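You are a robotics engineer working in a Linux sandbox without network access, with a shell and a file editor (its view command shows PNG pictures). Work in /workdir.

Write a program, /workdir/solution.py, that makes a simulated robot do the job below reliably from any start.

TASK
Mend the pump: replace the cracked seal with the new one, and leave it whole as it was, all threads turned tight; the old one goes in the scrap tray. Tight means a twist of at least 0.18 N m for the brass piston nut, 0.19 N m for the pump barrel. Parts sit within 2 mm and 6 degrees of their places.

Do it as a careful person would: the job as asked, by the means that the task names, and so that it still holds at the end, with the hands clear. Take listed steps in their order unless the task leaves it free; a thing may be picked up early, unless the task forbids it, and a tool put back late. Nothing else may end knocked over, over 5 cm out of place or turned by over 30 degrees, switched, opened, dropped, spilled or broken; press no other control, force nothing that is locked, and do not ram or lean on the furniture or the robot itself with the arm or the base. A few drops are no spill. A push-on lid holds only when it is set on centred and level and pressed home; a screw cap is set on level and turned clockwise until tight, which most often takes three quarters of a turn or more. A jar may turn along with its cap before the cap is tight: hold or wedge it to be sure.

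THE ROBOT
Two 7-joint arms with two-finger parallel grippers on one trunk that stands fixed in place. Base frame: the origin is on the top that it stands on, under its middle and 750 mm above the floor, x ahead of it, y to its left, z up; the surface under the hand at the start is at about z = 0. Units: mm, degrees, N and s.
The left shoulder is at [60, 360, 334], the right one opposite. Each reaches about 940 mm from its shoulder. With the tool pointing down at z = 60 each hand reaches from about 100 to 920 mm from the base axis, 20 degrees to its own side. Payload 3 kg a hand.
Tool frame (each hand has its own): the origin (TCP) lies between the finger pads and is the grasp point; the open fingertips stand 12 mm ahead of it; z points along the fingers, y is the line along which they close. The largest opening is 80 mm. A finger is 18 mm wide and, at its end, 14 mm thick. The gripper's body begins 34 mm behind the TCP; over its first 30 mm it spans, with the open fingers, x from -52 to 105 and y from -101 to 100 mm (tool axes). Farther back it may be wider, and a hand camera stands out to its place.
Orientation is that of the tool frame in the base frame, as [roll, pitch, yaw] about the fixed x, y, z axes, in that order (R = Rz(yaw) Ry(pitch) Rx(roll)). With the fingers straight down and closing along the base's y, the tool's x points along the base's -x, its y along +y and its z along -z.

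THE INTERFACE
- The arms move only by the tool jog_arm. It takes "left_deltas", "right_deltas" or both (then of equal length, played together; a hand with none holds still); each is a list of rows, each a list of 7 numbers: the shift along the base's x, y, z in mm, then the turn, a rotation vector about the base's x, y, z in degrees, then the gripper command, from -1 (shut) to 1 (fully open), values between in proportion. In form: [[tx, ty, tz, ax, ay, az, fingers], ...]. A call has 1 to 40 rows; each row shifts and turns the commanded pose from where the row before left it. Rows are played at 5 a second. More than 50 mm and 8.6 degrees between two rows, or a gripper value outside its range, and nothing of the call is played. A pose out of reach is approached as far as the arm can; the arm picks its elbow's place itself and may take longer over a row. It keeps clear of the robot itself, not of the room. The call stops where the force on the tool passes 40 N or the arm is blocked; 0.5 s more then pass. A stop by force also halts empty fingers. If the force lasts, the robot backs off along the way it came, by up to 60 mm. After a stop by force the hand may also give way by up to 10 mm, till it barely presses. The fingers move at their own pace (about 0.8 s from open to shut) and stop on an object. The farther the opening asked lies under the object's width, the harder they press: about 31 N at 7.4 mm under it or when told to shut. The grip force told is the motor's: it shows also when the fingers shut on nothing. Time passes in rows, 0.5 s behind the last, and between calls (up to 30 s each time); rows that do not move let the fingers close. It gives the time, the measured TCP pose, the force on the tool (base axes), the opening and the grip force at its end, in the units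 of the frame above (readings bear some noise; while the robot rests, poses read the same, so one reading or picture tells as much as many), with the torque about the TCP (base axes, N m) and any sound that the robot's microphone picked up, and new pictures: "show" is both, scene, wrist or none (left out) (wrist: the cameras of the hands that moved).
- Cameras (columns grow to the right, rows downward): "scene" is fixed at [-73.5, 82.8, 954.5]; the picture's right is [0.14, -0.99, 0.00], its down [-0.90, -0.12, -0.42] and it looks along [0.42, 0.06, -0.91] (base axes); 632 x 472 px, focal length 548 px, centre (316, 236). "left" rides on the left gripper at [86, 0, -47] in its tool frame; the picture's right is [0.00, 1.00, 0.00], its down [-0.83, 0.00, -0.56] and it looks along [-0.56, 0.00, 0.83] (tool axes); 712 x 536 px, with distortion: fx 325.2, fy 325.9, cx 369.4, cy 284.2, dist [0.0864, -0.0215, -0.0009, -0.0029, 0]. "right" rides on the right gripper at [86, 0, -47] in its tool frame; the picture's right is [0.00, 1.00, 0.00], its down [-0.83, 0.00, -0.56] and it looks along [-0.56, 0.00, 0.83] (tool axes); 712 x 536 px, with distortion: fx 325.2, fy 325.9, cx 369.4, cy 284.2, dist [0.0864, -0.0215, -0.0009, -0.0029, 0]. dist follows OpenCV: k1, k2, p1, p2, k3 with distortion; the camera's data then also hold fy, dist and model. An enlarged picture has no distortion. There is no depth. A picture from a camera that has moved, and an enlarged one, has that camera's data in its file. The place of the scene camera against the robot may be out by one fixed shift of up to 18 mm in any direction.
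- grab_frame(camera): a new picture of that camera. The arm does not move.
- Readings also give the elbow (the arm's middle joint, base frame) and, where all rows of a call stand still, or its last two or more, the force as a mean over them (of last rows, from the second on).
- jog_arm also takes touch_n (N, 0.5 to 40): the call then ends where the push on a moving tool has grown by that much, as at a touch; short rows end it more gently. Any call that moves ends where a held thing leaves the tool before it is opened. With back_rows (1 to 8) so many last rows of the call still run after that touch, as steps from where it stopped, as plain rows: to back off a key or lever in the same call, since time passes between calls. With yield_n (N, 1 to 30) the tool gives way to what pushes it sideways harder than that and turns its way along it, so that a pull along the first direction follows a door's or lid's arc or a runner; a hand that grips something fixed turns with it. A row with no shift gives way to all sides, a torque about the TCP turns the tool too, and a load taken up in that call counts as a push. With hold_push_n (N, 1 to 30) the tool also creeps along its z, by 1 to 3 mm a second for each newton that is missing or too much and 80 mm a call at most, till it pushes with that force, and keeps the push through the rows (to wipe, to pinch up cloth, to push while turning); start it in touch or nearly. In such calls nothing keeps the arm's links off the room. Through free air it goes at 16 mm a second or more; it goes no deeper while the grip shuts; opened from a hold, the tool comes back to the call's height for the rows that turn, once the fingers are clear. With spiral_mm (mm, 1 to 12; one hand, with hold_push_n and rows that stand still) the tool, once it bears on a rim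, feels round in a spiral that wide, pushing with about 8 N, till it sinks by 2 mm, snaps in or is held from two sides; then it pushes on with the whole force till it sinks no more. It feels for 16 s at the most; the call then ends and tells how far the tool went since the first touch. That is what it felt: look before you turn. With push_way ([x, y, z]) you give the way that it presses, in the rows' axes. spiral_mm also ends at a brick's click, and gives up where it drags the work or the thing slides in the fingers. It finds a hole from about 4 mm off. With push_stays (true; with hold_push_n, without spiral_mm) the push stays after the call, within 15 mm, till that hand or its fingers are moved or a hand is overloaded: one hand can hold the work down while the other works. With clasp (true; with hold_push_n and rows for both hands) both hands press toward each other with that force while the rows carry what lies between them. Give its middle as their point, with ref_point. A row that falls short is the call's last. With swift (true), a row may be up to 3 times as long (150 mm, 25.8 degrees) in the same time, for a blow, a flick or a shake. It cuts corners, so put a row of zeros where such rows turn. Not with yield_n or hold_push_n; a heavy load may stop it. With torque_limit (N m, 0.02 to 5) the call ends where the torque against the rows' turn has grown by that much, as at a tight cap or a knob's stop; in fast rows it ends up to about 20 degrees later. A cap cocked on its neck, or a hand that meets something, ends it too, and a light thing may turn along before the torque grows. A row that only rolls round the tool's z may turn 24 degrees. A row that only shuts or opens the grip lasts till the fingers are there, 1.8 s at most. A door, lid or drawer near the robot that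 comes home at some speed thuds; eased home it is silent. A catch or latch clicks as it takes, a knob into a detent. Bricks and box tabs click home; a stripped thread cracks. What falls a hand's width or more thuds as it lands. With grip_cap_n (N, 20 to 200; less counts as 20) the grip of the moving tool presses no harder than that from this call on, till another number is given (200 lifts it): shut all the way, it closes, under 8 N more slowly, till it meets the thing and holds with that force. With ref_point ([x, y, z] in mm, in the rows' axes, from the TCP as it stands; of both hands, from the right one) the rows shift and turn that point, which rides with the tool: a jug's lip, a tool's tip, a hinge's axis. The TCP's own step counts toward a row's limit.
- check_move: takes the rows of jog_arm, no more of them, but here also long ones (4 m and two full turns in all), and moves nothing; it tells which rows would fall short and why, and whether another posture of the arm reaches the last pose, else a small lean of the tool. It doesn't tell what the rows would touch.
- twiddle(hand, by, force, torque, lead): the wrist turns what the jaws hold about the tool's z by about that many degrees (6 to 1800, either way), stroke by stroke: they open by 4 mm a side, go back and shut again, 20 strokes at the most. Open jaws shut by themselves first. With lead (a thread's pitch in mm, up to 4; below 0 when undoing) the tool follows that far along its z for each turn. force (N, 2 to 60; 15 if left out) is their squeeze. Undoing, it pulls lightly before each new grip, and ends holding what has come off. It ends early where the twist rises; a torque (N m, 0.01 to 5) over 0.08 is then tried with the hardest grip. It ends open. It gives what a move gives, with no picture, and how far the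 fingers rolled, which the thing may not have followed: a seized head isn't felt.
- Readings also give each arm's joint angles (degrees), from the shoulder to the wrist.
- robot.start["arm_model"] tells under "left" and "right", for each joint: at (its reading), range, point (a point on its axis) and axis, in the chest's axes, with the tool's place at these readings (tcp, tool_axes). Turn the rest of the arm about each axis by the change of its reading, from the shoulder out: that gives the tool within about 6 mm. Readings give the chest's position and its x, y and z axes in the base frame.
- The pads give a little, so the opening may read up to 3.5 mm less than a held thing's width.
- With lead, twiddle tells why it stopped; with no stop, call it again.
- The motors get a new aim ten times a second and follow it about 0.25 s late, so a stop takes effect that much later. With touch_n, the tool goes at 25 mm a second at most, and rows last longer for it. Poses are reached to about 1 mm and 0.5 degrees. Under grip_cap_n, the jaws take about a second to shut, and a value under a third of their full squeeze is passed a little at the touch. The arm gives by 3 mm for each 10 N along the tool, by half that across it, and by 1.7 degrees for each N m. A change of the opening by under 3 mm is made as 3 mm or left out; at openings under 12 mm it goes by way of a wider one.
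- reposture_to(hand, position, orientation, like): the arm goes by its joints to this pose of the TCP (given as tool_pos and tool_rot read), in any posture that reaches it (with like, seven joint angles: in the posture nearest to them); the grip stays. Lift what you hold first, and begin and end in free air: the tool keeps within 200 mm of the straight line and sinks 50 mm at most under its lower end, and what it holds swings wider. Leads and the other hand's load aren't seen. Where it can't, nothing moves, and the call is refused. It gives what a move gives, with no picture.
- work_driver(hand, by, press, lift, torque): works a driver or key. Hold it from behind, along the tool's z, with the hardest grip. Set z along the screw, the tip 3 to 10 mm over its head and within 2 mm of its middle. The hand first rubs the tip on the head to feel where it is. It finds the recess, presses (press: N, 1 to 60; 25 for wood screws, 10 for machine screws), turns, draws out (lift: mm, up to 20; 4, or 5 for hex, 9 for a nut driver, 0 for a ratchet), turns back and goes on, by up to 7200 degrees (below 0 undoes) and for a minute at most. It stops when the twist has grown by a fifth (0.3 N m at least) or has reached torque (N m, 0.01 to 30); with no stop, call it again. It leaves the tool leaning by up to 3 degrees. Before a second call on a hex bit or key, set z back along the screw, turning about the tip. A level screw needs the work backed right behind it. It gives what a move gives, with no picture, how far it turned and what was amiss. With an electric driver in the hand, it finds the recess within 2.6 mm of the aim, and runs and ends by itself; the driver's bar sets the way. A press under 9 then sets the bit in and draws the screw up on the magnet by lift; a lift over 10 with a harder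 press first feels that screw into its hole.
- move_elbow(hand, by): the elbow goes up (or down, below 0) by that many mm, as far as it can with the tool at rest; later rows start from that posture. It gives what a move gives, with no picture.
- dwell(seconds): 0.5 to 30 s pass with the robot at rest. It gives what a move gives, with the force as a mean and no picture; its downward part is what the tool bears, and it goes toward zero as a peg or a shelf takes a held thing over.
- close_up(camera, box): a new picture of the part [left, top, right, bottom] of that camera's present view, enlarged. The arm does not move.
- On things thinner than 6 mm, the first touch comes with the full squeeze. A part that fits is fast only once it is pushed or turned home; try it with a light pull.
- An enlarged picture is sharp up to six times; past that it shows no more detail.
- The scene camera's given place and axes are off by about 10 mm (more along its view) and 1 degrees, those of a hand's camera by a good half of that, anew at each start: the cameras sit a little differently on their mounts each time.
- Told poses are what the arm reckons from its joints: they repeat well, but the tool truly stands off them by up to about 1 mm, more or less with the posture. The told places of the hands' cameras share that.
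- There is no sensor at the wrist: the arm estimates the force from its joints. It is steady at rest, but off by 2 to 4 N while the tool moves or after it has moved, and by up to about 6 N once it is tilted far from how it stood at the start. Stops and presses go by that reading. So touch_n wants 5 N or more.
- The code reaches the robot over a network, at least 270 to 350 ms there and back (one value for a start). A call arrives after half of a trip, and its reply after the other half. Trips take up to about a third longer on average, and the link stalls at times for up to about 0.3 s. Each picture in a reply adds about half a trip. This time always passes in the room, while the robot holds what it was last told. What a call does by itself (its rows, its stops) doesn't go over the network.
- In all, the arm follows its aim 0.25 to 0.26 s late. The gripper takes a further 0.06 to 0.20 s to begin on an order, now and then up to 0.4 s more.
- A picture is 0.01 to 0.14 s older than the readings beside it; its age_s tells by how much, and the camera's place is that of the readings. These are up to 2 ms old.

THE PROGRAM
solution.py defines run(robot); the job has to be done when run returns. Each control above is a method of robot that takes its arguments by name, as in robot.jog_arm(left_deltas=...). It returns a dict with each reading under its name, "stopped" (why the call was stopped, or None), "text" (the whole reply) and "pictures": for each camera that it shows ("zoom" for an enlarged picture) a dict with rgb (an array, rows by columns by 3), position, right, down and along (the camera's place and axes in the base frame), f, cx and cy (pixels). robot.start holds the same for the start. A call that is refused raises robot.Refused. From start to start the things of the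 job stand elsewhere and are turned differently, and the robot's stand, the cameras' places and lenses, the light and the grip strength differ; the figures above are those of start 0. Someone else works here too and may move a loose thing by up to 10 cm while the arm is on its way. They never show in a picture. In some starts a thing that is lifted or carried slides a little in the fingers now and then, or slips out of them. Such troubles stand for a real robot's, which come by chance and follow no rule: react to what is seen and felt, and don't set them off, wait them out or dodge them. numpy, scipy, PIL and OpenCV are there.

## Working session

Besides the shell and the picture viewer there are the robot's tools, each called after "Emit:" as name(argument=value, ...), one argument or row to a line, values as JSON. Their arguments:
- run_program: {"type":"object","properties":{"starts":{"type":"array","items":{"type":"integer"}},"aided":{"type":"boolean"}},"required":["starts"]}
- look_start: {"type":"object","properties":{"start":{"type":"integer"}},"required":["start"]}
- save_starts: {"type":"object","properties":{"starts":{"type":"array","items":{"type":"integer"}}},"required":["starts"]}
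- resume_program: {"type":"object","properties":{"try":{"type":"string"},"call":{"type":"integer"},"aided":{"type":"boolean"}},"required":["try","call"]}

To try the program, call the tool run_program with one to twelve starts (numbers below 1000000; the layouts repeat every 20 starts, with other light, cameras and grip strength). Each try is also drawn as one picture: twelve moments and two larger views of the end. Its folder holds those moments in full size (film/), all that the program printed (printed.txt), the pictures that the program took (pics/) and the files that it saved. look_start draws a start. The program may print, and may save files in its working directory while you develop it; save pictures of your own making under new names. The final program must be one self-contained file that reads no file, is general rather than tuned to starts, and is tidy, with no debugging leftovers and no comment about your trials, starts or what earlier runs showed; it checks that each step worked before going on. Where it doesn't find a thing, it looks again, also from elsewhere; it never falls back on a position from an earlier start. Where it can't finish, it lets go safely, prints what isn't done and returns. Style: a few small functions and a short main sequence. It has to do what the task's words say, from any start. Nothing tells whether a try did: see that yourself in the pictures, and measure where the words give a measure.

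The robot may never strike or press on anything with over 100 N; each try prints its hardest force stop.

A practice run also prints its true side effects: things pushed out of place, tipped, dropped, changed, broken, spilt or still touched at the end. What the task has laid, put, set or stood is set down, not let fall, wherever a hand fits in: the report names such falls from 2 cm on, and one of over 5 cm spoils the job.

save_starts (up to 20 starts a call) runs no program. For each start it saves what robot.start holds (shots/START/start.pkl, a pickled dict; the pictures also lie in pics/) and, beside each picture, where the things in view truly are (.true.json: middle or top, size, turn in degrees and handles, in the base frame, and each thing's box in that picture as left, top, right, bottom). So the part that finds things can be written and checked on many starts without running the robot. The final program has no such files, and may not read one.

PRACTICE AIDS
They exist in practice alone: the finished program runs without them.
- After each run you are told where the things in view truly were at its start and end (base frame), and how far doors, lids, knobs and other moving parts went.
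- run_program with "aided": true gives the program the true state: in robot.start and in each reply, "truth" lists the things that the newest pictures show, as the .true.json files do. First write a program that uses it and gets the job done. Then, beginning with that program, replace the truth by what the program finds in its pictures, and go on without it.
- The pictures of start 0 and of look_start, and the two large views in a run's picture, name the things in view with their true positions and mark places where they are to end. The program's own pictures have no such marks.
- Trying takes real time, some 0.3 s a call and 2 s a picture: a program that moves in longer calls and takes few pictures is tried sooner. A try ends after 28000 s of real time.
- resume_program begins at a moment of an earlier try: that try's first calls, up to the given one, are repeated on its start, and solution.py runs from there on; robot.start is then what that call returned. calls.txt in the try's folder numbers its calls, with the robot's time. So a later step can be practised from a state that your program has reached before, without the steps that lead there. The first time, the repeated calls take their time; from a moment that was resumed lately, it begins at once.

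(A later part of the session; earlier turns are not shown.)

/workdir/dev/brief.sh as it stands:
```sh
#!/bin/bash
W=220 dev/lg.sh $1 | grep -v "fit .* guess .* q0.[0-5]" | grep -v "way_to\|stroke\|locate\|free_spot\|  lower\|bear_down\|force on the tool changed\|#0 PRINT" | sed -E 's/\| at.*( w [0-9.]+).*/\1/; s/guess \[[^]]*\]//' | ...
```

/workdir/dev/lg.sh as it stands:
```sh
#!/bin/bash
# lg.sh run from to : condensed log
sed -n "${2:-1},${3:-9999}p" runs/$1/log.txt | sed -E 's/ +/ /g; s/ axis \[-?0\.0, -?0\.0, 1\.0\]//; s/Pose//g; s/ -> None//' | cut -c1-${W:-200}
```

```bash
cd /workdir && dev/brief.sh 030_start102 | wc -l; W=220 dev/lg.sh 030_start102 | grep -n "STEP 3" ; W=220 dev/lg.sh 030_start102 | awk '/STEP 3/{f=1} f' | grep -v "check_move" | head -150 | cut -c1-220
```

```text
80
111: 393.7 #264 ==== STEP 3 scrap (cracked seal)
 393.7 #264 ==== STEP 3 scrap (cracked seal)
 393.7 #264 locate (cracked seal)
 397.1 #267 fit cracked seal guess [105.1 9.4 87. ] Seen([105.1 10. 87.8] q0.78) err [ 0.1 -0. 0.8] tilt 0 yaw -90.0
 397.1 #267 take (cracked seal [ 61.4 -181.9 4. ])
 397.1 #267 take_standing (cracked seal [ 61.4 -181.9 4. ])
 397.1 #268 way_to (Hold(cracked seal [ 0. 0. 14.5] 0.0) [104.7 10. 87.8]) -> way3 to ([104.7 10. 102.3] 255 0) | at ([104.7 9.6 170.3] 254 -0) w 48.1 0.2 q [ 52 -14 34 160 15 33 -182] F [ 0.9 -0.3 1.4]
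 397.1 #312 checks failed: {"the arm would meet the robot's body": 6, 'joint at its end ( is at the shoulder': 38}
 397.1 #312 way_to (Hold(cracked seal [ 0. 0. 14.5] 0.0) [ 61.4 -181.9 4. ]) | at ([104.7 9.6 170.3] 254 -0) w 48.1 0.2 q [ 52 -14 34 160 15 33 -182] F [ 0.9 -0.3 1.4]
 424.8 #318 checks failed: {"the arm would meet the robot's body": 3}
 424.8 #318 way_to (Hold(cracked seal [ 0. 0. 14.5] 0.0) [105.4 9.8 87.8]) -> way3 to ([105.4 9.8 102.3] -112 0) | at ([289.4 200.4 399.8] -90 1) w 79.9 0.0 q [ 60 -56 -18 152 -16 83 -38] F [-1.7 -0.6 1.5]
 424.8 #382 checks failed: {'the arm would meet the other arm': 62, "the arm would meet the robot's body": 2}
 424.8 #382 way_to (Hold(cracked seal [ 0. 0. 14.5] 0.0) [ 61.4 -181.9 4. ]) | at ([289.4 200.4 399.8] -90 1) w 79.9 0.0 q [ 60 -56 -18 152 -16 83 -38] F [-1.7 -0.6 1.5]
 424.8 #386 checks failed: {"the arm would meet the robot's body": 3}
 424.8 #386 way_to (Hold(cracked seal [ 0. 0. 14.5] 0.0) [105.4 9.8 87.8]) -> way3 to ([105.4 9.8 102.3] -112 0) | at ([289.4 200.4 399.8] -90 1) w 79.9 0.0 q [ 60 -56 -18 152 -16 83 -38] F [-1.7 -0.6 1.5]
 424.8 #386 pick (Hold(cracked seal [ 0. 0. 14.5] 0.0))
 424.8 #390 checks failed: {"the arm would meet the robot's body": 3}
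 424.8 #390 way_to (Hold(cracked seal [ 0. 0. 14.5] 0.0) [105.4 9.8 87.8] None) -> way3 to ([105.4 9.8 102.3] -112 0) | at ([289.4 200.4 399.8] -90 1) w 79.9 0.0 q [ 60 -56 -18 152 -16 83 -38] F [-1.7 -0.6 1.5]
 457.5 #393 fit cracked seal guess [105.1 10. 87.8] Seen([105.7 10.2 87.6] q0.69) err [0.7 0.2 0.6] tilt 0 yaw -90.0
 462.4 #395 lift (Hold(cracked seal [ 0. 0. 14.5] 0.0))
 466.3 #461 checks failed: {'the arm would meet the other arm': 32, "the arm would meet the robot's body": 32}
 466.3 #461 way_to (Hold(cracked seal [ 0. 0. 14.5] 0.0) [ 61.4 -181.9 4. ]) | at ([105.2 10.2 123.1] -111 -0) w 44.3 29.8 q [ 86 -6 -4 165 -2 21 -28] F [-0.2 -1. 0.4]
 466.3 #461 free_spot (Hold(cracked seal [ 0. 0. 14.5] 0.0) (left right))
 466.3 #461 way_to (Hold(cracked seal [ 0. 0. 14.5] 0.0) [213. -9. 0.]) | at ([105.2 10.2 123.1] -111 -0) w 44.3 29.8 q [ 86 -6 -4 165 -2 21 -28] F [-0.2 -1. 0.4]
 466.3 #462 way_to (Hold(cracked seal [ 0. 0. 14.5] 0.0) [ 393. -222. 0.]) -> way3 to ([ 393. -222. 14.5] -37 0) | at ([105.2 10.2 123.1] -111 -0) w 44.3 29.8 q [ 86 -6 -4 165 -2 21 -28] F [-0.2 -1. 0.4]
 466.3 #462 free_spot -> [ 393. -222. 0.] | at ([105.2 10.2 123.1] -111 -0) w 44.3 29.8 q [ 86 -6 -4 165 -2 21 -28] F [-0.2 -1. 0.4]
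 466.3 #462 set_down ([ 393. -222. 0.])
 466.3 #463 way_to (Hold(cracked seal [ 0. 0. 14.5] 0.0) [ 393. -222. 0.] None) -> way3 to ([ 393. -222. 14.5] -37 0) | at ([105.2 10.2 123.1] -111 -0) w 44.3 29.8 q [ 86 -6 -4 165 -2 21 -28] F [-0.2 -1. 0.4]
 494.7 #465 fit cracked seal guess [ 393.2 -222.4 284.8] Seen([ 393.2 -222.4 285.1] axis [-0.0, 0.01, 1.0] q0.83) err [ 0.2 -0.3 1.1] tilt 0 yaw -16.0
 494.7 #465 check_hold () | at ([ 393.1 -222.4 299.3] -37 -0) w 44.3 30.5 q [ 72 24 -14 92 6 65 19] F [-1.7 -0.8 3.1]
 494.7 #465 lower ([ 393. -222. 0.] 6.00)
 501.3 #468 :: stopped in row 5 (left hand): the force on the tool changed [ 393.3 -222.5 15.7] [-1.3 -1.9 3.1] [0.32, -0.06, 0.04] [69 49 -9 96 12 37 15]
 501.3 #468 bear_down ([ 393. -222. 0.]) -> 1.52 | at ([ 393.3 -222.5 15.7] -37 0) w 44.3 29.7 q [69 49 -9 96 12 37 15] F [-1.3 -1.9 3.1]
 501.3 #468 lower -> 1.52 | at ([ 393.3 -222.5 15.7] -37 0) w 44.3 29.7 q [69 49 -9 96 12 37 15] F [-1.3 -1.9 3.1]
 501.3 #468 let_go ([ 393. -222. 0.])
 505.6 #470 take_standing (cracked seal [ 61.4 -181.9 4. ])
 514.2 #473 way_to (Hold(cracked seal [ 0. 0. 14.5] 0.0) [ 393. -222. 0.]) -> way3 to ([ 393. -222. 14.5] 142 0) | at ([ 289.2 -199.5 400.2] 90 0) w 48.1 0.0 q [ -8 -62 30 151 26 88 -84] F [-0.1 0.8 2.1]
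 514.2 #517 checks failed: {"the arm would meet the robot's body": 12, 'joint at its end ( is at the shoulder': 30, 'joint at its end ( is at the shoulder': 2}
 514.2 #517 way_to (Hold(cracked seal [ 0. 0. 14.5] 0.0) [ 61.4 -181.9 4. ]) | at ([ 289.2 -199.5 400.2] 90 0) w 48.1 0.0 q [ -8 -62 30 151 26 88 -84] F [-0.1 0.8 2.1]
 535.9 #520 way_to (Hold(cracked seal [ 0. 0. 14.5] 0.0) [ 393. -222. 0.]) -> way3 to ([ 393. -222. 14.5] -37 0) | at ([290.5 200.6 401.4] -90 0) w 58.1 0.0 q [ 61 -56 -19 152 -16 83 -38] F [-0.4 -0.2 0.8]
 535.9 #584 checks failed: {'the arm would meet the other arm': 60, "the arm would meet the robot's body": 4}
 535.9 #584 way_to (Hold(cracked seal [ 0. 0. 14.5] 0.0) [ 61.4 -181.9 4. ]) | at ([290.5 200.6 401.4] -90 0) w 58.1 0.0 q [ 61 -56 -19 152 -16 83 -38] F [-0.4 -0.2 0.8]
 535.9 #585 way_to (Hold(cracked seal [ 0. 0. 14.5] 0.0) [ 393. -222. 0.]) -> way3 to ([ 393. -222. 14.5] -37 0) | at ([290.5 200.6 401.4] -90 0) w 58.1 0.0 q [ 61 -56 -19 152 -16 83 -38] F [-0.4 -0.2 0.8]
 535.9 #585 pick (Hold(cracked seal [ 0. 0. 14.5] 0.0))
 535.9 #586 way_to (Hold(cracked seal [ 0. 0. 14.5] 0.0) [ 393. -222. 0.] None) -> way3 to ([ 393. -222. 14.5] -37 0) | at ([290.5 200.6 401.4] -90 0) w 58.1 0.0 q [ 61 -56 -19 152 -16 83 -38] F [-0.4 -0.2 0.8]
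 566.3 #589 fit cracked seal guess [ 393. -222. 0.] Seen([ 392.1 -221.6 1.3] q0.86) err [ 0.1 -0.6 1.3] tilt 0 yaw -16.0
 571.3 #591 lift (Hold(cracked seal [ 0. 0. 14.5] 0.0))
 574.6 #635 checks failed: {'the arm would meet the other arm': 42}
 574.6 #635 way_to (Hold(cracked seal [ 0. 0. 14.5] 0.0) [ 61.4 -181.9 4. ]) | at ([ 391.9 -220.9 27.6] -37 -0) w 44.3 30.7 q [67 46 -7 97 8 37 18] F [-1.7 0.5 2.1]
 574.6 #635 free_spot (Hold(cracked seal [ 0. 0. 14.5] 0.0) (left right))
 574.6 #635 way_to (Hold(cracked seal [ 0. 0. 14.5] 0.0) [213. -9. 0.]) | at ([ 391.9 -220.9 27.6] -37 -0) w 44.3 30.7 q [67 46 -7 97 8 37 18] F [-1.7 0.5 2.1]
 574.6 #636 way_to (Hold(cracked seal [ 0. 0. 14.5] 0.0) [ 393. -222. 0.]) -> way3 to ([ 393. -222. 14.5] -37 0) | at ([ 391.9 -220.9 27.6] -37 -0) w 44.3 30.7 q [67 46 -7 97 8 37 18] F [-1.7 0.5 2.1]
 574.6 #636 free_spot -> [ 393. -222. 0.] | at ([ 391.9 -220.9 27.6] -37 -0) w 44.3 30.7 q [67 46 -7 97 8 37 18] F [-1.7 0.5 2.1]
 574.6 #636 set_down ([ 393. -222. 0.])
 574.6 #637 way_to (Hold(cracked seal [ 0. 0. 14.5] 0.0) [ 393. -222. 0.] None) -> way3 to ([ 393. -222. 14.5] -37 0) | at ([ 391.9 -220.9 27.6] -37 -0) w 44.3 30.7 q [67 46 -7 97 8 37 18] F [-1.7 0.5 2.1]
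 593.0 #639 fit cracked seal guess [ 393. -221.8 135.4] Seen([ 393.8 -222.4 135.4] q0.78) err [ 0.8 -0.4 0.4] tilt 0 yaw -16.0
 593.0 #639 check_hold () | at ([ 393. -221.8 149.9] -37 0) w 44.3 29.9 q [67 34 -8 99 6 48 20] F [-0.1 -0.2 1.9]
 593.0 #639 lower ([ 393. -222. 0.] 6.00)
 599.1 #642 :: stopped in row 5 (left hand): the force on the tool changed [ 392.5 -222.3 15.4] [ 0. -1.4 3.4] [0.25, -0.13, -0.01] [66 48 -7 96 8 36 18]
 599.1 #642 bear_down ([ 393. -222. 0.]) -> 0.88 | at ([ 392.5 -222.3 15.4] -37 0) w 44.3 29.6 q [66 48 -7 96 8 36 18] F [ 0. -1.4 3.4]
 599.1 #642 lower -> 0.88 | at ([ 392.5 -222.3 15.4] -37 0) w 44.3 29.6 q [66 48 -7 96 8 36 18] F [ 0. -1.4 3.4]
 599.1 #642 let_go ([ 393. -222. 0.])
 603.3 #644 take_standing (cracked seal [ 61.4 -181.9 4. ])
 612.3 #647 way_to (Hold(cracked seal [ 0. 0. 14.5] 0.0) [ 393. -222. 0.]) -> way3 to ([ 393. -222. 14.5] 142 0) | at ([ 290. -199.3 400. ] 90 -0) w 48.1 0.0 q [ -8 -62 30 151 26 88 -84] F [-0.3 -0.4 -1.2]
 612.3 #691 checks failed: {"the arm would meet the robot's body": 8, 'joint at its end ( is at the shoulder': 36}
 612.3 #691 way_to (Hold(cracked seal [ 0. 0. 14.5] 0.0) [ 61.4 -181.9 4. ]) | at ([ 290. -199.3 400. ] 90 -0) w 48.1 0.0 q [ -8 -62 30 151 26 88 -84] F [-0.3 -0.4 -1.2]
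 633.9 #694 way_to (Hold(cracked seal [ 0. 0. 14.5] 0.0) [ 393. -222. 0.]) -> way3 to ([ 393. -222. 14.5] -37 0) | at ([290.3 200.2 400.8] -90 1) w 58.1 0.1 q [ 58 -55 -17 152 -14 83 -40] F [-0.9 -0.3 0.7]
 633.9 #758 checks failed: {'the arm would meet the other arm': 64}
 633.9 #758 way_to (Hold(cracked seal [ 0. 0. 14.5] 0.0) [ 61.4 -181.9 4. ]) | at ([290.3 200.2 400.8] -90 1) w 58.1 0.1 q [ 58 -55 -17 152 -14 83 -40] F [-0.9 -0.3 0.7]
 633.9 #759 way_to (Hold(cracked seal [ 0. 0. 14.5] 0.0) [ 393. -222. 0.]) -> way3 to ([ 393. -222. 14.5] -37 0) | at ([290.3 200.2 400.8] -90 1) w 58.1 0.1 q [ 58 -55 -17 152 -14 83 -40] F [-0.9 -0.3 0.7]
 633.9 #759 pick (Hold(cracked seal [ 0. 0. 14.5] 0.0))
 633.9 #760 way_to (Hold(cracked seal [ 0. 0. 14.5] 0.0) [ 393. -222. 0.] None) -> way3 to ([ 393. -222. 14.5] -37 0) | at ([290.3 200.2 400.8] -90 1) w 58.1 0.1 q [ 58 -55 -17 152 -14 83 -40] F [-0.9 -0.3 0.7]
 664.4 #763 fit cracked seal guess [ 393. -222. 0.] Seen([ 392.3 -221.7 1.4] q0.86) err [0.3 0.3 1.4] tilt 0 yaw -16.0
 669.3 #765 lift (Hold(cracked seal [ 0. 0. 14.5] 0.0))
 673.1 #809 checks failed: {'the arm would meet the other arm': 42}
 673.1 #809 way_to (Hold(cracked seal [ 0. 0. 14.5] 0.0) [ 61.4 -181.9 4. ]) | at ([ 392.6 -221.4 27.2] -37 0) w 44.3 29.3 q [64 47 -4 97 5 37 20] F [-2.1 -1.4 0.5]
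 673.1 #809 free_spot (Hold(cracked seal [ 0. 0. 14.5] 0.0) (left right))
 673.1 #809 way_to (Hold(cracked seal [ 0. 0. 14.5] 0.0) [213. -9. 0.]) | at ([ 392.6 -221.4 27.2] -37 0) w 44.3 29.3 q [64 47 -4 97 5 37 20] F [-2.1 -1.4 0.5]
 673.1 #810 way_to (Hold(cracked seal [ 0. 0. 14.5] 0.0) [ 393. -222. 0.]) -> way3 to ([ 393. -222. 14.5] -37 0) | at ([ 392.6 -221.4 27.2] -37 0) w 44.3 29.3 q [64 47 -4 97 5 37 20] F [-2.1 -1.4 0.5]
 673.1 #810 free_spot -> [ 393. -222. 0.] | at ([ 392.6 -221.4 27.2] -37 0) w 44.3 29.3 q [64 47 -4 97 5 37 20] F [-2.1 -1.4 0.5]
 673.1 #810 set_down ([ 393. -222. 0.])
 673.1 #811 way_to (Hold(cracked seal [ 0. 0. 14.5] 0.0) [ 393. -222. 0.] None) -> way3 to ([ 393. -222. 14.5] -37 0) | at ([ 392.6 -221.4 27.2] -37 0) w 44.3 29.3 q [64 47 -4 97 5 37 20] F [-2.1 -1.4 0.5]
 691.5 #813 fit cracked seal guess [ 392.2 -221.6 136. ] Seen([ 392.7 -222.1 135.7] q0.77) err [-0.2 -0. 0.7] tilt 0 yaw -15.0
 691.5 #813 check_hold () | at ([ 392.3 -221.6 150.5] -37 0) w 44.3 29.9 q [64 33 -5 99 4 48 21] F [-0.5 -0.5 1.7]
 691.5 #813 lower ([ 393. -222. 0.] 6.00)
 697.1 #816 bear_down ([ 393. -222. 0.]) -> 0.51 | at ([ 392.9 -222.8 15.3] -37 -0) w 44.3 30.2 q [64 48 -4 96 5 36 20] F [-2.9 -1.2 4.6]
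 697.1 #816 lower -> 0.51 | at ([ 392.9 -222.8 15.3] -37 -0) w 44.3 30.2 q [64 48 -4 96 5 36 20] F [-2.9 -1.2 4.6]
 697.1 #816 let_go ([ 393. -222. 0.])
 701.2 #818 take_standing (cracked seal [ 61.4 -181.9 4. ])
 710.9 #821 way_to (Hold(cracked seal [ 0. 0. 14.5] 0.0) [ 393. -222. 0.]) -> way3 to ([ 393. -222. 14.5] 142 0) | at ([ 290.1 -200.5 399.5] 90 0) w 48.1 0.1 q [ -9 -63 30 151 26 88 -84] F [ 1.9 0.7 -2.1]
 710.9 #865 checks failed: {"the arm would meet the robot's body": 8, 'joint at its end ( is at the shoulder': 36}
 710.9 #865 way_to (Hold(cracked seal [ 0. 0. 14.5] 0.0) [ 61.4 -181.9 4. ]) | at ([ 290.1 -200.5 399.5] 90 0) w 48.1 0.1 q [ -9 -63 30 151 26 88 -84] F [ 1.9 0.7 -2.1]
 732.5 #868 way_to (Hold(cracked seal [ 0. 0. 14.5] 0.0) [ 393. -222. 0.]) -> way3 to ([ 393. -222. 14.5] -37 0) | at ([289.8 199.8 400.3] -90 0) w 58.1 0.0 q [ 56 -54 -16 152 -13 82 -41] F [-0.3 0.5 1.2]
 732.5 #932 checks failed: {'the arm would meet the other arm': 64}
 732.5 #932 way_to (Hold(cracked seal [ 0. 0. 14.5] 0.0) [ 61.4 -181.9 4. ]) | at ([289.8 199.8 400.3] -90 0) w 58.1 0.0 q [ 56 -54 -16 152 -13 82 -41] F [-0.3 0.5 1.2]
 732.5 #933 way_to (Hold(cracked seal [ 0. 0. 14.5] 0.0) [ 393. -222. 0.]) -> way3 to ([ 393. -222. 14.5] -37 0) | at ([289.8 199.8 400.3] -90 0) w 58.1 0.0 q [ 56 -54 -16 152 -13 82 -41] F [-0.3 0.5 1.2]
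 732.5 #933 pick (Hold(cracked seal [ 0. 0. 14.5] 0.0))
 732.5 #934 way_to (Hold(cracked seal [ 0. 0. 14.5] 0.0) [ 393. -222. 0.] None) -> way3 to ([ 393. -222. 14.5] -37 0) | at ([289.8 199.8 400.3] -90 0) w 58.1 0.0 q [ 56 -54 -16 152 -13 82 -41] F [-0.3 0.5 1.2]
 763.2 #937 fit cracked seal guess [ 393. -222. 0.] Seen([ 393.2 -222.8 1.3] q0.87) err [0.2 0.2 1.3] tilt 0 yaw -15.0
 768.4 #939 lift (Hold(cracked seal [ 0. 0. 14.5] 0.0))
 771.8 #987 checks failed: {'the arm would meet the other arm': 46}
 771.8 #987 way_to (Hold(cracked seal [ 0. 0. 14.5] 0.0) [ 61.4 -181.9 4. ]) | at ([ 393.3 -222.8 27.6] -37 0) w 44.1 30.1 q [63 47 -3 96 3 37 21] F [ 0.4 -0.3 1.2]
 771.8 #987 free_spot (Hold(cracked seal [ 0. 0. 14.5] 0.0) (left right))
 771.8 #987 way_to (Hold(cracked seal [ 0. 0. 14.5] 0.0) [213. -9. 0.]) | at ([ 393.3 -222.8 27.6] -37 0) w 44.1 30.1 q [63 47 -3 96 3 37 21] F [ 0.4 -0.3 1.2]
 771.8 #988 way_to (Hold(cracked seal [ 0. 0. 14.5] 0.0) [ 393. -222. 0.]) -> way3 to ([ 393. -222. 14.5] -37 0) | at ([ 393.3 -222.8 27.6] -37 0) w 44.1 30.1 q [63 47 -3 96 3 37 21] F [ 0.4 -0.3 1.2]
 771.8 #988 free_spot -> [ 393. -222. 0.] | at ([ 393.3 -222.8 27.6] -37 0) w 44.1 30.1 q [63 47 -3 96 3 37 21] F [ 0.4 -0.3 1.2]
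 771.8 #988 set_down ([ 393. -222. 0.])
 771.8 #989 way_to (Hold(cracked seal [ 0. 0. 14.5] 0.0) [ 393. -222. 0.] None) -> way3 to ([ 393. -222. 14.5] -37 0) | at ([ 393.3 -222.8 27.6] -37 0) w 44.1 30.1 q [63 47 -3 96 3 37 21] F [ 0.4 -0.3 1.2]
 791.2 #991 fit cracked seal guess [ 392.5 -221.7 136.2] Seen([ 393. -222.2 135.4] axis [-0.01, 0.01, 1.0] q0.76) err [-0.1 -0.2 0.4] tilt 0 yaw -15.0
 791.2 #991 check_hold () | at ([ 392.5 -221.7 150.7] -37 -0) w 44.1 30.1 q [63 33 -3 99 2 48 22] F [-0.7 -1.5 1.6]
 791.2 #991 lower ([ 393. -222. 0.] 6.00)
 797.0 #994 :: stopped in row 5 (left hand): the force on the tool changed [ 392.8 -222.6 15.6] [-1.1 -0.7 3.4] [0.02, -0.09, 0.02] [63 48 -3 96 4 36 21]
 797.0 #994 bear_down ([ 393. -222. 0.]) -> 0.31 | at ([ 392.8 -222.6 15.6] -37 0) w 44.1 29.5 q [63 48 -3 96 4 36 21] F [-1.1 -0.7 3.4]
 797.0 #994 lower -> 0.31 | at ([ 392.8 -222.6 15.6] -37 0) w 44.1 29.5 q [63 48 -3 96 4 36 21] F [-1.1 -0.7 3.4]
 797.0 #994 let_go ([ 393. -222. 0.])
 801.1 #996 take_standing (cracked seal [ 61.4 -181.9 4. ])
 810.3 #999 way_to (Hold(cracked seal [ 0. 0. 14.5] 0.0) [ 393. -222. 0.]) -> way3 to ([ 393. -222. 14.5] 142 0) | at ([ 289.3 -199.9 399.7] 90 1) w 48.1 0.0 q [ -9 -63 31 151 27 89 -85] F [-1.4 0.9 0.1]
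 810.3 #1043 checks failed: {"the arm would meet the robot's body": 8, 'joint at its end ( is at the shoulder': 36}
 810.3 #1043 way_to (Hold(cracked seal [ 0. 0. 14.5] 0.0) [ 61.4 -181.9 4. ]) | at ([ 289.3 -199.9 399.7] 90 1) w 48.1 0.0 q [ -9 -63 31 151 27 89 -85] F [-1.4 0.9 0.1]
 832.0 #1046 way_to (Hold(cracked seal [ 0. 0. 14.5] 0.0) [ 393. -222. 0.]) -> way3 to ([ 393. -222. 14.5] -37 0) | at ([289.8 199.8 399.5] -90 0) w 59.0 0.0 q [ 54 -54 -14 152 -11 82 -43] F [-1. -0.9 1.6]
 832.0 #1110 checks failed: {'the arm would meet the other arm': 64}
 832.0 #1110 way_to (Hold(cracked seal [ 0. 0. 14.5] 0.0) [ 61.4 -181.9 4. ]) | at ([289.8 199.8 399.5] -90 0) w 59.0 0.0 q [ 54 -54 -14 152 -11 82 -43] F [-1. -0.9 1.6]
 832.0 #1111 way_to (Hold(cracked seal [ 0. 0. 14.5] 0.0) [ 393. -222. 0.]) -> way3 to ([ 393. -222. 14.5] -37 0) | at ([289.8 199.8 399.5] -90 0) w 59.0 0.0 q [ 54 -54 -14 152 -11 82 -43] F [-1. -0.9 1.6]
 832.0 #1111 pick (Hold(cracked seal [ 0. 0. 14.5] 0.0))
 832.0 #1112 way_to (Hold(cracked seal [ 0. 0. 14.5] 0.0) [ 393. -222. 0.] None) -> way3 to ([ 393. -222. 14.5] -37 0) | at ([289.8 199.8 399.5] -90 0) w 59.0 0.0 q [ 54 -54 -14 152 -11 82 -43] F [-1. -0.9 1.6]
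 863.2 #1115 fit cracked seal guess [ 393. -222. 0.] Seen([ 392.7 -222.6 1.5] q0.86) err [-0.3 0.4 1.5] tilt 0 yaw -15.0
 868.2 #1117 lift (Hold(cracked seal [ 0. 0. 14.5] 0.0))
 872.0 #1165 checks failed: {'the arm would meet the other arm': 46}
 872.0 #1165 way_to (Hold(cracked seal [ 0. 0. 14.5] 0.0) [ 61.4 -181.9 4. ]) | at ([ 392.3 -222.5 27.7] -37 0) w 44.3 29.9 q [60 46 0 96 -1 37 24] F [-0.8 0.6 1.2]
 872.0 #1165 free_spot (Hold(cracked seal [ 0. 0. 14.5] 0.0) (left right))
 872.0 #1165 way_to (Hold(cracked seal [ 0. 0. 14.5] 0.0) [213. -9. 0.]) | at ([ 392.3 -222.5 27.7] -37 0) w 44.3 29.9 q [60 46 0 96 -1 37 24] F [-0.8 0.6 1.2]
 872.0 #1166 way_to (Hold(cracked seal [ 0. 0. 14.5] 0.0) [ 393. -222. 0.]) -> way3 to ([ 393. -222. 14.5] -37 0) | at ([ 392.3 -222.5 27.7] -37 0) w 44.3 29.9 q [60 46 0 96 -1 37 24] F [-0.8 0.6 1.2]
 872.0 #1166 free_spot -> [ 393. -222. 0.] | at ([ 392.3 -222.5 27.7] -37 0) w 44.3 29.9 q [60 46 0 96 -1 37 24] F [-0.8 0.6 1.2]
 872.0 #1166 set_down ([ 393. -222. 0.])
 872.0 #1167 way_to (Hold(cracked seal [ 0. 0. 14.5] 0.0) [ 393. -222. 0.] None) -> way3 to ([ 393. -222. 14.5] -37 0) | at ([ 392.3 -222.5 27.7] -37 0) w 44.3 29.9 q [60 46 0 96 -1 37 24] F [-0.8 0.6 1.2]
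 892.0 #1169 fit cracked seal guess [ 392.4 -221.3 135.8] Seen([ 393.4 -222.1 135.4] axis [0.0, 0.01, 1.0] q0.76) err [ 0.4 -0. 0.4] tilt 1 yaw -15.0
 892.0 #1169 check_hold () | at ([ 392.4 -221.2 150.3] -37 -0) w 44.3 30.3 q [60 33 0 99 1 48 22] F [-1.7 0. 0.8]
 892.0 #1169 lower ([ 393. -222. 0.] 6.00)
 895.6 #1171 >> stopped in row 1 (left hand): the held thing left the tool; the commanded pose is now the measured one
 895.6 #1171 :: stopped in row 1 (left hand): the held thing left the tool; [ 391.8 -221.6 27.6] [0.2 0.3 3.3] [0.04, -0.02, 0.03] [60 46 0 97 0 37 23]
 895.6 #1171 PRINT Once more: stopped in row 1 (left hand): the held thing left the tool; the commanded pose is now the measured one
 895.6 #1171 recover ()
 906.8 #1174 locate (cracked seal)
 908.7 #1178 fit cracked seal guess [ 402.9 -210.8 -0. ] Seen([ 402.7 -211.1 -0. ] q0.83) err [ 0.7 -1.1 -0. ] tilt 0 yaw -19.0
 908.7 #1178 fit cracked seal guess [ 402.9 -210.8 14. ] Seen([ 398.9 -209. 14. ] axis [0.0, 0.0, -1.0] q0.50) err [-3.1 1. -0. ] tilt 0 yaw -19.0
 908.7 #1178 fit cracked seal guess [ 390.4 -207.9 22.2] Seen([ 395.8 -207.5 22.2] axis [0.9, -0.44, 0.0] q0.28) err [ 0.1 -0.6 15.2] tilt 0 yaw -19.0
 908.7 #1178 take (cracked seal [ 61.4 -181.9 4. ])
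 908.7 #1178 take_standing (cracked seal [ 61.4 -181.9 4. ])
 919.2 #1180 way_to (Hold(cracked seal [ 0. 0. 14.5] 0.0) [ 402.7 -211.1 -0. ]) | at ([ 289.4 -199.6 399.8] 90 1) w 48.1 0.3 q [-10 -63 31 150 27 89 -85] F [-0.7 0.5 -0.3]
 925.0 #1182 way_to (Hold(cracked seal [ 0. 0. 14.5] 0.0) [ 402.7 -211.1 -0. ]) | at ([291. 201.1 400.4] -90 0) w 61.6 0.1 q [ 50 -54 -12 152 -9 81 -45] F [-1.5 -0.1 3.1]
 925.0 #1182 way_to (Hold(cracked seal [ 0. 0. 14.5] 0.0) [ 402.7 -211.1 -0. ]) | at ([291. 201.1 400.4] -90 0) w 61.6 0.1 q [ 50 -54 -12 152 -9 81 -45] F [-1.5 -0.1 3.1]
```

```bash
cd /workdir && ls runs | grep -E "start(2|22|42|62)$"; W=230 dev/lg.sh 017_start22 | awk '/STEP 3/{f=1} /STEP 4/{f=0} f' | head -60
```

```text
006_start2
009_start2
014_start2
015_start22
016_start22
017_start22
 376.5 #227 ==== STEP 3 scrap (cracked seal)
 376.5 #227 locate (cracked seal)
 379.8 #230 fit cracked seal guess [105.3 9.9 87. ] Seen([104.7 10. 87.6] q0.84) err [-0.3 0. 0.6] tilt 0 yaw -90.0
 379.8 #230 take (cracked seal [ 62.9 -181.6 4. ])
 379.8 #231 way_to (Hold(cracked seal [ 0. 0. 14.5] 0.0) [105. 9.7 87.6]) -> way3 to ([105. 9.7 102.1] 21 0) | at ([105.1 10.1 169.9] 21 0) w 37.9 0.1 q [ 43 -16 44 160 20 34 48] F [ 2.9 1.5 -3.4]
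 379.8 #253 checks failed: {'joint at its end ( is at the shoulder': 16, 'joint at its end ( is at the shoulder': 5, "the arm would meet the robot's body": 1}
 379.8 #253 way_to (Hold(cracked seal [ 0. 0. 14.5] 0.0) [ 62.9 -181.6 4. ]) | at ([105.1 10.1 169.9] 21 0) w 37.9 0.1 q [ 43 -16 44 160 20 34 48] F [ 2.9 1.5 -3.4]
 396.3 #257 checks failed: {"the arm would meet the robot's body": 1}
 396.3 #257 way_to (Hold(cracked seal [ 0. 0. 14.5] 0.0) [105.7 10.2 87.6]) -> way3 to ([105.7 10.2 102.1] -99 0) | at ([289.5 201.3 398.7] -90 0) w 79.9 0.0 q [ 70 -60 -25 152 -22 86 -31] F [1.1 2.4 0.5]
 396.3 #258 way_to (Hold(cracked seal [ 0. 0. 14.5] 0.0) [ 62.9 -181.6 4. ]) -> way3 to ([ 62.9 -181.6 18.5] -93 0) | at ([289.5 201.3 398.7] -90 0) w 79.9 0.0 q [ 70 -60 -25 152 -22 86 -31] F [1.1 2.4 0.5]
 396.3 #258 pick (Hold(cracked seal [ 0. 0. 14.5] 0.0))
 396.3 #260 checks failed: {"the arm would meet the robot's body": 1}
 396.3 #260 way_to (Hold(cracked seal [ 0. 0. 14.5] 0.0) [105.7 10.2 87.6] None) -> way3 to ([105.7 10.2 102.1] -99 0) | at ([289.5 201.3 398.7] -90 0) w 79.9 0.0 q [ 70 -60 -25 152 -22 86 -31] F [1.1 2.4 0.5]
 402.9 #263 fit cracked seal guess [104.7 10. 87.6] Seen([106. 10.8 87.5] q0.77) err [1. 0.8 0.5] tilt 0 yaw -90.0
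 407.9 #265 >> left hand out of reach, approached as far as the arm can: row 11 (row 11: the arm would meet the robot's body; short by 4.0 mm and 0.0 degrees)
 407.9 #265 PRINT Once more: the left arm fell short
 407.9 #265 recover ()
 414.3 #268 locate (cracked seal)
 416.4 #271 fit cracked seal guess [106. 10.8 87.5] Seen([105.9 10.8 87.5] q0.79) err [0.9 0.8 0.5] tilt 0 yaw -90.0
 416.4 #271 take (cracked seal [ 62.9 -181.6 4. ])
 416.4 #272 way_to (Hold(cracked seal [ 0. 0. 14.5] 0.0) [105.7 10.2 87.5]) -> way3 to ([105.7 10.2 102. ] -99 0) | at ([106.1 10. 170.1] -98 0) w 72.0 0.0 q [ 97 -16 -17 164 -9 32 -9] F [ 1.3 1.9 -0.3]
 416.4 #274 checks failed: {"the arm would meet the robot's body": 1}
 416.4 #274 way_to (Hold(cracked seal [ 0. 0. 14.5] 0.0) [ 62.9 -181.6 4. ]) -> way5 to ([ 62.9 -181.6 18.5] -93 0) | at ([106.1 10. 170.1] -98 0) w 72.0 0.0 q [ 97 -16 -17 164 -9 32 -9] F [ 1.3 1.9 -0.3]
 416.4 #274 pick (Hold(cracked seal [ 0. 0. 14.5] 0.0))
 416.4 #275 way_to (Hold(cracked seal [ 0. 0. 14.5] 0.0) [105.7 10.2 87.5] None) -> way3 to ([105.7 10.2 102. ] -99 0) | at ([106.1 10. 170.1] -98 0) w 72.0 0.0 q [ 97 -16 -17 164 -9 32 -9] F [ 1.3 1.9 -0.3]
 421.7 #278 fit cracked seal guess [105.9 10.8 87.5] Seen([106.2 10.9 87.4] q0.75) err [1.2 0.9 0.4] tilt 0 yaw -90.0
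 426.6 #280 >> left hand out of reach, approached as far as the arm can: row 11 (row 11: the arm would meet the robot's body; short by 3.0 mm and 0.0 degrees)
 426.6 #280 PRINT Once more: the left arm fell short
 426.6 #280 recover ()
 433.1 #283 locate (cracked seal)
 435.8 #286 fit cracked seal guess [106.2 10.9 87.4] Seen([105.9 10.8 87.6] q0.80) err [0.9 0.8 0.6] tilt 0 yaw -90.0
 435.8 #286 take (cracked seal [ 62.9 -181.6 4. ])
 435.8 #287 way_to (Hold(cracked seal [ 0. 0. 14.5] 0.0) [105.7 10.2 87.6]) -> way3 to ([105.7 10.2 102.1] -99 0) | at ([106.3 10.7 169.8] -98 0) w 72.0 0.1 q [ 96 -16 -16 164 -8 32 -11] F [ 0.5 0.8 -1.2]
 435.8 #289 checks failed: {"the arm would meet the robot's body": 1}
 435.8 #289 way_to (Hold(cracked seal [ 0. 0. 14.5] 0.0) [ 62.9 -181.6 4. ]) -> way5 to ([ 62.9 -181.6 18.5] -93 0) | at ([106.3 10.7 169.8] -98 0) w 72.0 0.1 q [ 96 -16 -16 164 -8 32 -11] F [ 0.5 0.8 -1.2]
 435.8 #289 pick (Hold(cracked seal [ 0. 0. 14.5] 0.0))
 435.8 #290 way_to (Hold(cracked seal [ 0. 0. 14.5] 0.0) [105.7 10.2 87.6] None) -> way3 to ([105.7 10.2 102.1] -99 0) | at ([106.3 10.7 169.8] -98 0) w 72.0 0.1 q [ 96 -16 -16 164 -8 32 -11] F [ 0.5 0.8 -1.2]
 441.1 #293 fit cracked seal guess [105.9 10.8 87.6] Seen([106.1 10.9 87.6] q0.76) err [1.1 0.9 0.6] tilt 0 yaw -90.0
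 445.9 #295 >> left hand out of reach, approached as far as the arm can: row 11 (row 11: the arm would meet the robot's body; short by 3.0 mm and 0.0 degrees)
 445.9 #295 PRINT Once more: the left arm fell short
 445.9 #295 recover ()
 452.1 #298 locate (cracked seal)
 454.0 #301 fit cracked seal guess [106.1 10.9 87.6] Seen([106. 10.8 87.6] q0.80) err [1. 0.8 0.6] tilt 0 yaw -90.0
 454.0 #301 take (cracked seal [ 62.9 -181.6 4. ])
 454.0 #302 way_to (Hold(cracked seal [ 0. 0. 14.5] 0.0) [105.7 10.2 87.6]) -> way3 to ([105.7 10.2 102.1] -99 0) | at ([106.3 10.7 170.2] -98 0) w 72.0 0.0 q [ 98 -16 -17 164 -9 32 -9] F [-1.1 2.1 -0.1]
 454.0 #304 checks failed: {"the arm would meet the robot's body": 1}
 454.0 #304 way_to (Hold(cracked seal [ 0. 0. 14.5] 0.0) [ 62.9 -181.6 4. ]) -> way5 to ([ 62.9 -181.6 18.5] -93 0) | at ([106.3 10.7 170.2] -98 0) w 72.0 0.0 q [ 98 -16 -17 164 -9 32 -9] F [-1.1 2.1 -0.1]
 454.0 #304 pick (Hold(cracked seal [ 0. 0. 14.5] 0.0))
 454.0 #305 way_to (Hold(cracked seal [ 0. 0. 14.5] 0.0) [105.7 10.2 87.6] None) -> way3 to ([105.7 10.2 102.1] -99 0) | at ([106.3 10.7 170.2] -98 0) w 72.0 0.0 q [ 98 -16 -17 164 -9 32 -9] F [-1.1 2.1 -0.1]
 459.4 #308 fit cracked seal guess [106. 10.8 87.6] Seen([105.9 10.9 87.6] q0.75) err [0.9 0.9 0.6] tilt 0 yaw -90.0
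 464.3 #310 lift (Hold(cracked seal [ 0. 0. 14.5] 0.0))
 468.7 #314 checks failed: {"the arm would meet the robot's body": 1}
 468.7 #314 way_to (Hold(cracked seal [ 0. 0. 14.5] 0.0) [ 62.9 -181.6 4. ]) -> way5 to ([ 62.9 -181.6 18.5] -93 0) | at ([105.9 10.4 123.8] -99 -0) w 43.5 36.8 q [ 98 -7 -17 165 -5 22 -13] F [ 0.7 1.2 -1.8]
 472.8 #316 fit cracked seal guess [ 61.9 -180.9 136.3] Seen([ 63.3 -181.6 135. ] axis [0.01, -0.0, 1.0] q0.76) err [1.4 0.3 0. ] tilt 0 yaw -83.0
 472.8 #316 check_hold () | at ([ 61.9 -181. 150.8] -92 0) w 43.5 36.8 q [108 16 -18 129 8 37 -8] F [ 1.2 1.4 -1.6]
 472.8 #317 look_for_tray () -> True | at ([ 61.9 -181. 150.8] -92 0) w 43.5 36.8 q [108 16 -18 129 8 37 -8] F [ 1.2 1.4 -1.6]
 472.8 #317 set_down ([ 65.1 -184.2 4. ])
 472.8 #318 way_to (Hold(cracked seal [-0.6 0. 15.8] 0.0) [ 65.1 -184.2 4. ]) -> way3 to ([ 65.1 -183.6 19.8] -92 0) | at ([ 61.9 -181. 150.8] -92 0) w 43.5 36.8 q [108 16 -18 129 8 37 -8] F [ 1.2 1.4 -1.6]
 475.8 #320 fit cracked seal guess [ 66.1 -185.5 133.6] Seen([ 66.7 -184.1 134.1] axis [0.01, -0.01, 1.0] q0.76) err [0.8 0.8 0.1] tilt 0 yaw -83.0
 475.8 #320 check_hold () | at ([ 66.2 -184.9 149.4] -92 0) w 43.5 37.2 q [108 16 -18 128 8 37 -9] F [ 0. 2.1 -0.5]
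```

```bash
cd /workdir && cat dev/debug.py; cat dev/build.py; ls; ls runs/030_start102; ls tries 2>/dev/null | tail
```

```text
# ================================================================ development wrapper
import re, pickle as _pk, time as _time, functools as _ft, traceback as _tb
np.set_printoptions(suppress=True, precision=1, linewidth=200)
_NAMES = {'cracked seal': 'cracked seal', 'new seal': 'new seal', 'nut': 'brass piston nut', 'barrel': 'pump barrel'}
_S = dict(calls=0, clock=0, last=None, checks=0, looks=[], depth=0)
_log = open('log.txt', 'w')
def _say(*a):
    why = _S.pop('why', None)
    if why: _say('   checks failed:', {w: why.count(w) for w in set(why)})
    print('%6.1f #%d' % (_S['clock'], _S['calls']), ' ' * _S['depth'], *a, file=_log, flush=True)
class _Robot:
    def __init__(s, r): s._r, s.start, s.Refused = r, r.start, r.Refused
    def __getattr__(s, name):
        f = getattr(s._r, name)
        def g(**kw):
            r = f(**kw); _S['calls'] += 1; _S['clock'] = r.get('clock', _S['clock']); _S['last'] = r
            if name == 'check_move':
                _S['checks'] += 1
                if 'every row' not in r['text']: _S.setdefault('why', []).append(re.sub(r'[0-9.,]+', '', (re.findall(r'\(row \d+: ([^;)]*)', r['text']) or [r['text'][:80]])[0]))
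            else:
                extra = ' | '.join(l for l in r['text'].split('\n') if not l.startswith(('clock', 'left_', 'right_', 'chest', 'left joints', 'right joints')))
                extra = ' | '.join(e for e in extra.split(' | ') if 'as was asked' not in e and not e.startswith(('head pan', 'stops so far', 'right joints allow', 'left joints allow')))
                if name == 'jog_arm' and extra: _say('   >>', extra[:260])
                if name == 'jog_arm' and (r['stopped'] or VERBOSE):
                    sd = 'left' if 'left_deltas' in kw else 'right'
                    _say('   ::', str(r['stopped'])[:60], *(np.array(r[sd + k]) for k in ('_tool_pos', '_contact_force')), np.round(r[sd + '_torque'], 2).tolist(), np.round(r[sd + '_joint angles']).astype(int))
            return r
        return g
def _short(v):
    if isinstance(v, Part): return v.name
    if isinstance(v, Hold): return 'Hold(%s %s %.1f%s)' % (v.part.name, v.foot, v.tilt, '' if v.upright else ' F')
    if isinstance(v, Pose): return 'Pose(%s %.0f %.0f)' % (v.place, v.yaw, v.tilt)
    if isinstance(v, Sighting): return 'Seen(%s axis %s q%.2f)' % (v.foot, np.round(v.lean.apply(UP), 2).tolist(), v.quality)
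    if isinstance(v, Arm): return v.side
    if isinstance(v, list) and v and isinstance(v[0], Pose): return 'way%d to ' % len(v) + _short(v[-1])
    if isinstance(v, (list, np.ndarray)) and len(v) > 6: return '..'
    if isinstance(v, (list, tuple)): return '(' + ' '.join(_short(x) for x in v) + ')'
    if isinstance(v, (float, np.floating)): return '%.2f' % v
    if isinstance(v, View): return 'view'
    return str(v)
def _wrap(cls, name, before=True):
    if not hasattr(cls, name): return
    f = getattr(cls, name)
    @_ft.wraps(f)
    def g(self, *a, **k):
        if before: _say(name, _short(a))
        _S['depth'] += 1
        try: r = f(self, *a, **k)
        finally: _S['depth'] -= 1
        arm = self.arm if cls is Fitter else self
        if name == 'way_to' and len(a) > 2 and a[2] is not None and len(a[2]) == 1 and a[0].upright: return r
        if r is not None or not before:
            _say(name, '' if before else _short(a), '->', _short(r), '| at', _short(arm.pose), 'w', arm.reading('width'), arm.reading('finger_force'), 'q', arm.reading('joint angles').round().astype(int), 'F', arm.reading('contact_force'))
        return r
    setattr(cls, name, g)
for _n in 'calibrate locate locate_tray pick lift lower let_go set_down take take_anyhow lay_handy take_fallen take_standing hand_over recover take_stand unscrew screw_on free_spot feel_axis stand_up turn_over'.split(): _wrap(Fitter, _n)
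for _n in 'way_to stroke tighten look_for_tray check_hold bear_down'.split(): _wrap(Fitter, _n, False)
_fit = fit
def fit(view, part, guesses, reach, may_lean=False):
    seen = _fit(view, part, guesses, reach, may_lean); guess = guesses[0]
    t = [t for t in (_S['last'] or {}).get('truth', []) if t['name'] == _NAMES[part.name]]
    err = '' if not t else 'err %s tilt %s yaw %s' % (seen.foot + seen.lean.apply(part.height / 2 * UP) - t[0]['centre'], t[0]['tilt'], t[0]['yaw'])
    _say('  fit', part.name, 'guess', guess.foot, _short(seen), err)
    if not _S['looks'] or _S['looks'][-1]['call'] != _S['calls']:
        _S['looks'].append(dict(call=_S['calls'], part=part.name, lens={k: v for k, v in view.picture.items() if k != 'rgb'}, jpg=cv2.imencode('.jpg', view.picture['rgb'], [1, 97])[1], origin=view.origin, axes=view.axes, guess=tuple(guess), reach=reach, seen=tuple(seen), truth=t))
    return seen
_PARTS = {p.name: p for p in (OLD, NEW, NUT, BARREL)}
def _dump(f):
    b = f.bench
    return dict(bare=b.bare, pump=b.pump, tray=b.tray, parts={p.name: tuple(s) for p, s in b.parts.items()}, arm=f.arm and f.arm.side, main=f.main and f.main.side,
                arms=[dict(fix=a.fix, wood=a.wood, pump=getattr(a, 'pump', None), fingers=a.fingers, wide=a.wide and (a.wide[0].picture, *a.wide[1:])) for a in f.arms])
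def _load(f, d):
    b = f.bench; b.bare, b.pump, b.tray = d['bare'], d['pump'], d['tray']
    b.parts = {_PARTS[n]: Sighting(*s) for n, s in d['parts'].items()}
    for a, x in zip(f.arms, d['arms']):
        a.__dict__.update(x); a.wide = (View(x['wide'][0], a.fix), *x['wide'][1:])
        if a.side == d['arm']: f.arm = a
        if a.side == d['main']: f.main = a
_attempt = Fitter.attempt
def _attempt2(self, step, *parts):
    n = _S['step'] = _S.get('step', -1) + 1
    if RESUME and n < RESUME[1]: return
    if RESUME and n == RESUME[1]: _load(self, _pk.load(open('/workdir/runs/%s/state%d.pkl' % (RESUME[0], RESUME[-1]), 'rb')))
    _say('==== STEP', n, step.__name__, _short(parts))
    _pk.dump(_dump(self), open('state%d.pkl' % n, 'wb'))
    if HOOK: HOOK(self, n)
    if RESUME and STOP_AFTER and RESUME[1] < n < 7: return
    r = _attempt(self, step, *parts)
    if n == 0: _say('fix', [(a.fix, a.pump) for a in self.arms], 'main', self.main.side)
    return r
Fitter.attempt = _attempt2
_print = print
def print(*a, **k):
    if 'file' not in k:
        _say('PRINT', *a)
        if str(a[0]).startswith('Done'): return
    _print(*a, **k)
_run = run
def run(robot):
    global RESUME
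    if isinstance(RESUME, dict): RESUME = RESUME[min(RESUME, key=lambda c: abs(c - robot.start['clock']))]
    try: _run(_Robot(robot))
    except Exception: _print(_tb.format_exc()[-400:]); _say(_tb.format_exc())
    _print('clock %.0f, calls %d, checks %d, step %d' % (_S['clock'], _S['calls'], _S['checks'], _S['step']))
    _pk.dump(_S['looks'], open('looks.pkl', 'wb'))
RESUME = HOOK = STOP_AFTER = VERBOSE = None
import sys
s = open('/workdir/dev/core.py').read()
if sys.argv[1:] != ['final']:
    s += open('/workdir/dev/debug.py').read() + '\n'.join(open(a).read() if a.endswith('.py') else a for a in sys.argv[1:]) + '\n'
open('/workdir/solution.py', 'w').write(s)
__pycache__
dev
lib.py
mont.py
pics
runs
shots
solution.py
start0
tmp
calls.txt
film
film.png
log.txt
looks.pkl
pics
printed.txt
solution.py
state0.pkl
state1.pkl
state2.pkl
state3.pkl
state4.pkl
```

```bash
cd /workdir && grep -n -A8 "def park" runs/017_start22/solution.py; grep -n -A10 "def use" runs/017_start22/solution.py; sed -n 310,322p runs/030_start102/calls.txt | cut -c1-200; grep -n "lookout =" runs/017_start22/solution.py
```

```text
400:    def park(self):
401-        """Up and out to its own side, where it is in nobody's way."""
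402-        out = self.pose.ahead(ROUND_TRUNK)
403-        self.move(out, out.ahead(300).at(400)._replace(tilt=0),
404-                  self.lookout._replace(place=np.array([330.0, 520 * self.sign, 400])))
405-
406-    def glance(self):
407-        """A whole picture of the hand's camera."""
408-        view = View(self.robot.grab_frame(camera=self.side)['pictures'][self.side], self.fix)
554:    def use(self, arm):
555-        if arm is not self.arm:
556-            for idle in [self.arm] if self.arm else self.arms:
557-                idle.park()
558-            self.arm = arm
559-            arm.move(arm.lookout)
560-        return arm
561-
562-    def turns(self):
563-        """The arms, the one at work first; while it holds something, that one alone."""
564-        return [self.arm] if self.hold else sorted(self.arms, key=lambda arm: arm is not self.arm)
310 413.8 s check_move
311 414.2 s check_move
312 414.5 s check_move
313 422.3 s jog_arm
314 424.8 s jog_arm
315 425.4 s check_move
316 425.8 s check_move
317 426.1 s check_move
318 426.5 s check_move
319 427.3 s check_move
320 427.6 s check_move
321 428.0 s check_move
322 428.3 s check_move
313:        self.lookout = Pose(np.array([290.0, 200 * self.sign, 400]), -90 * self.sign)
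```

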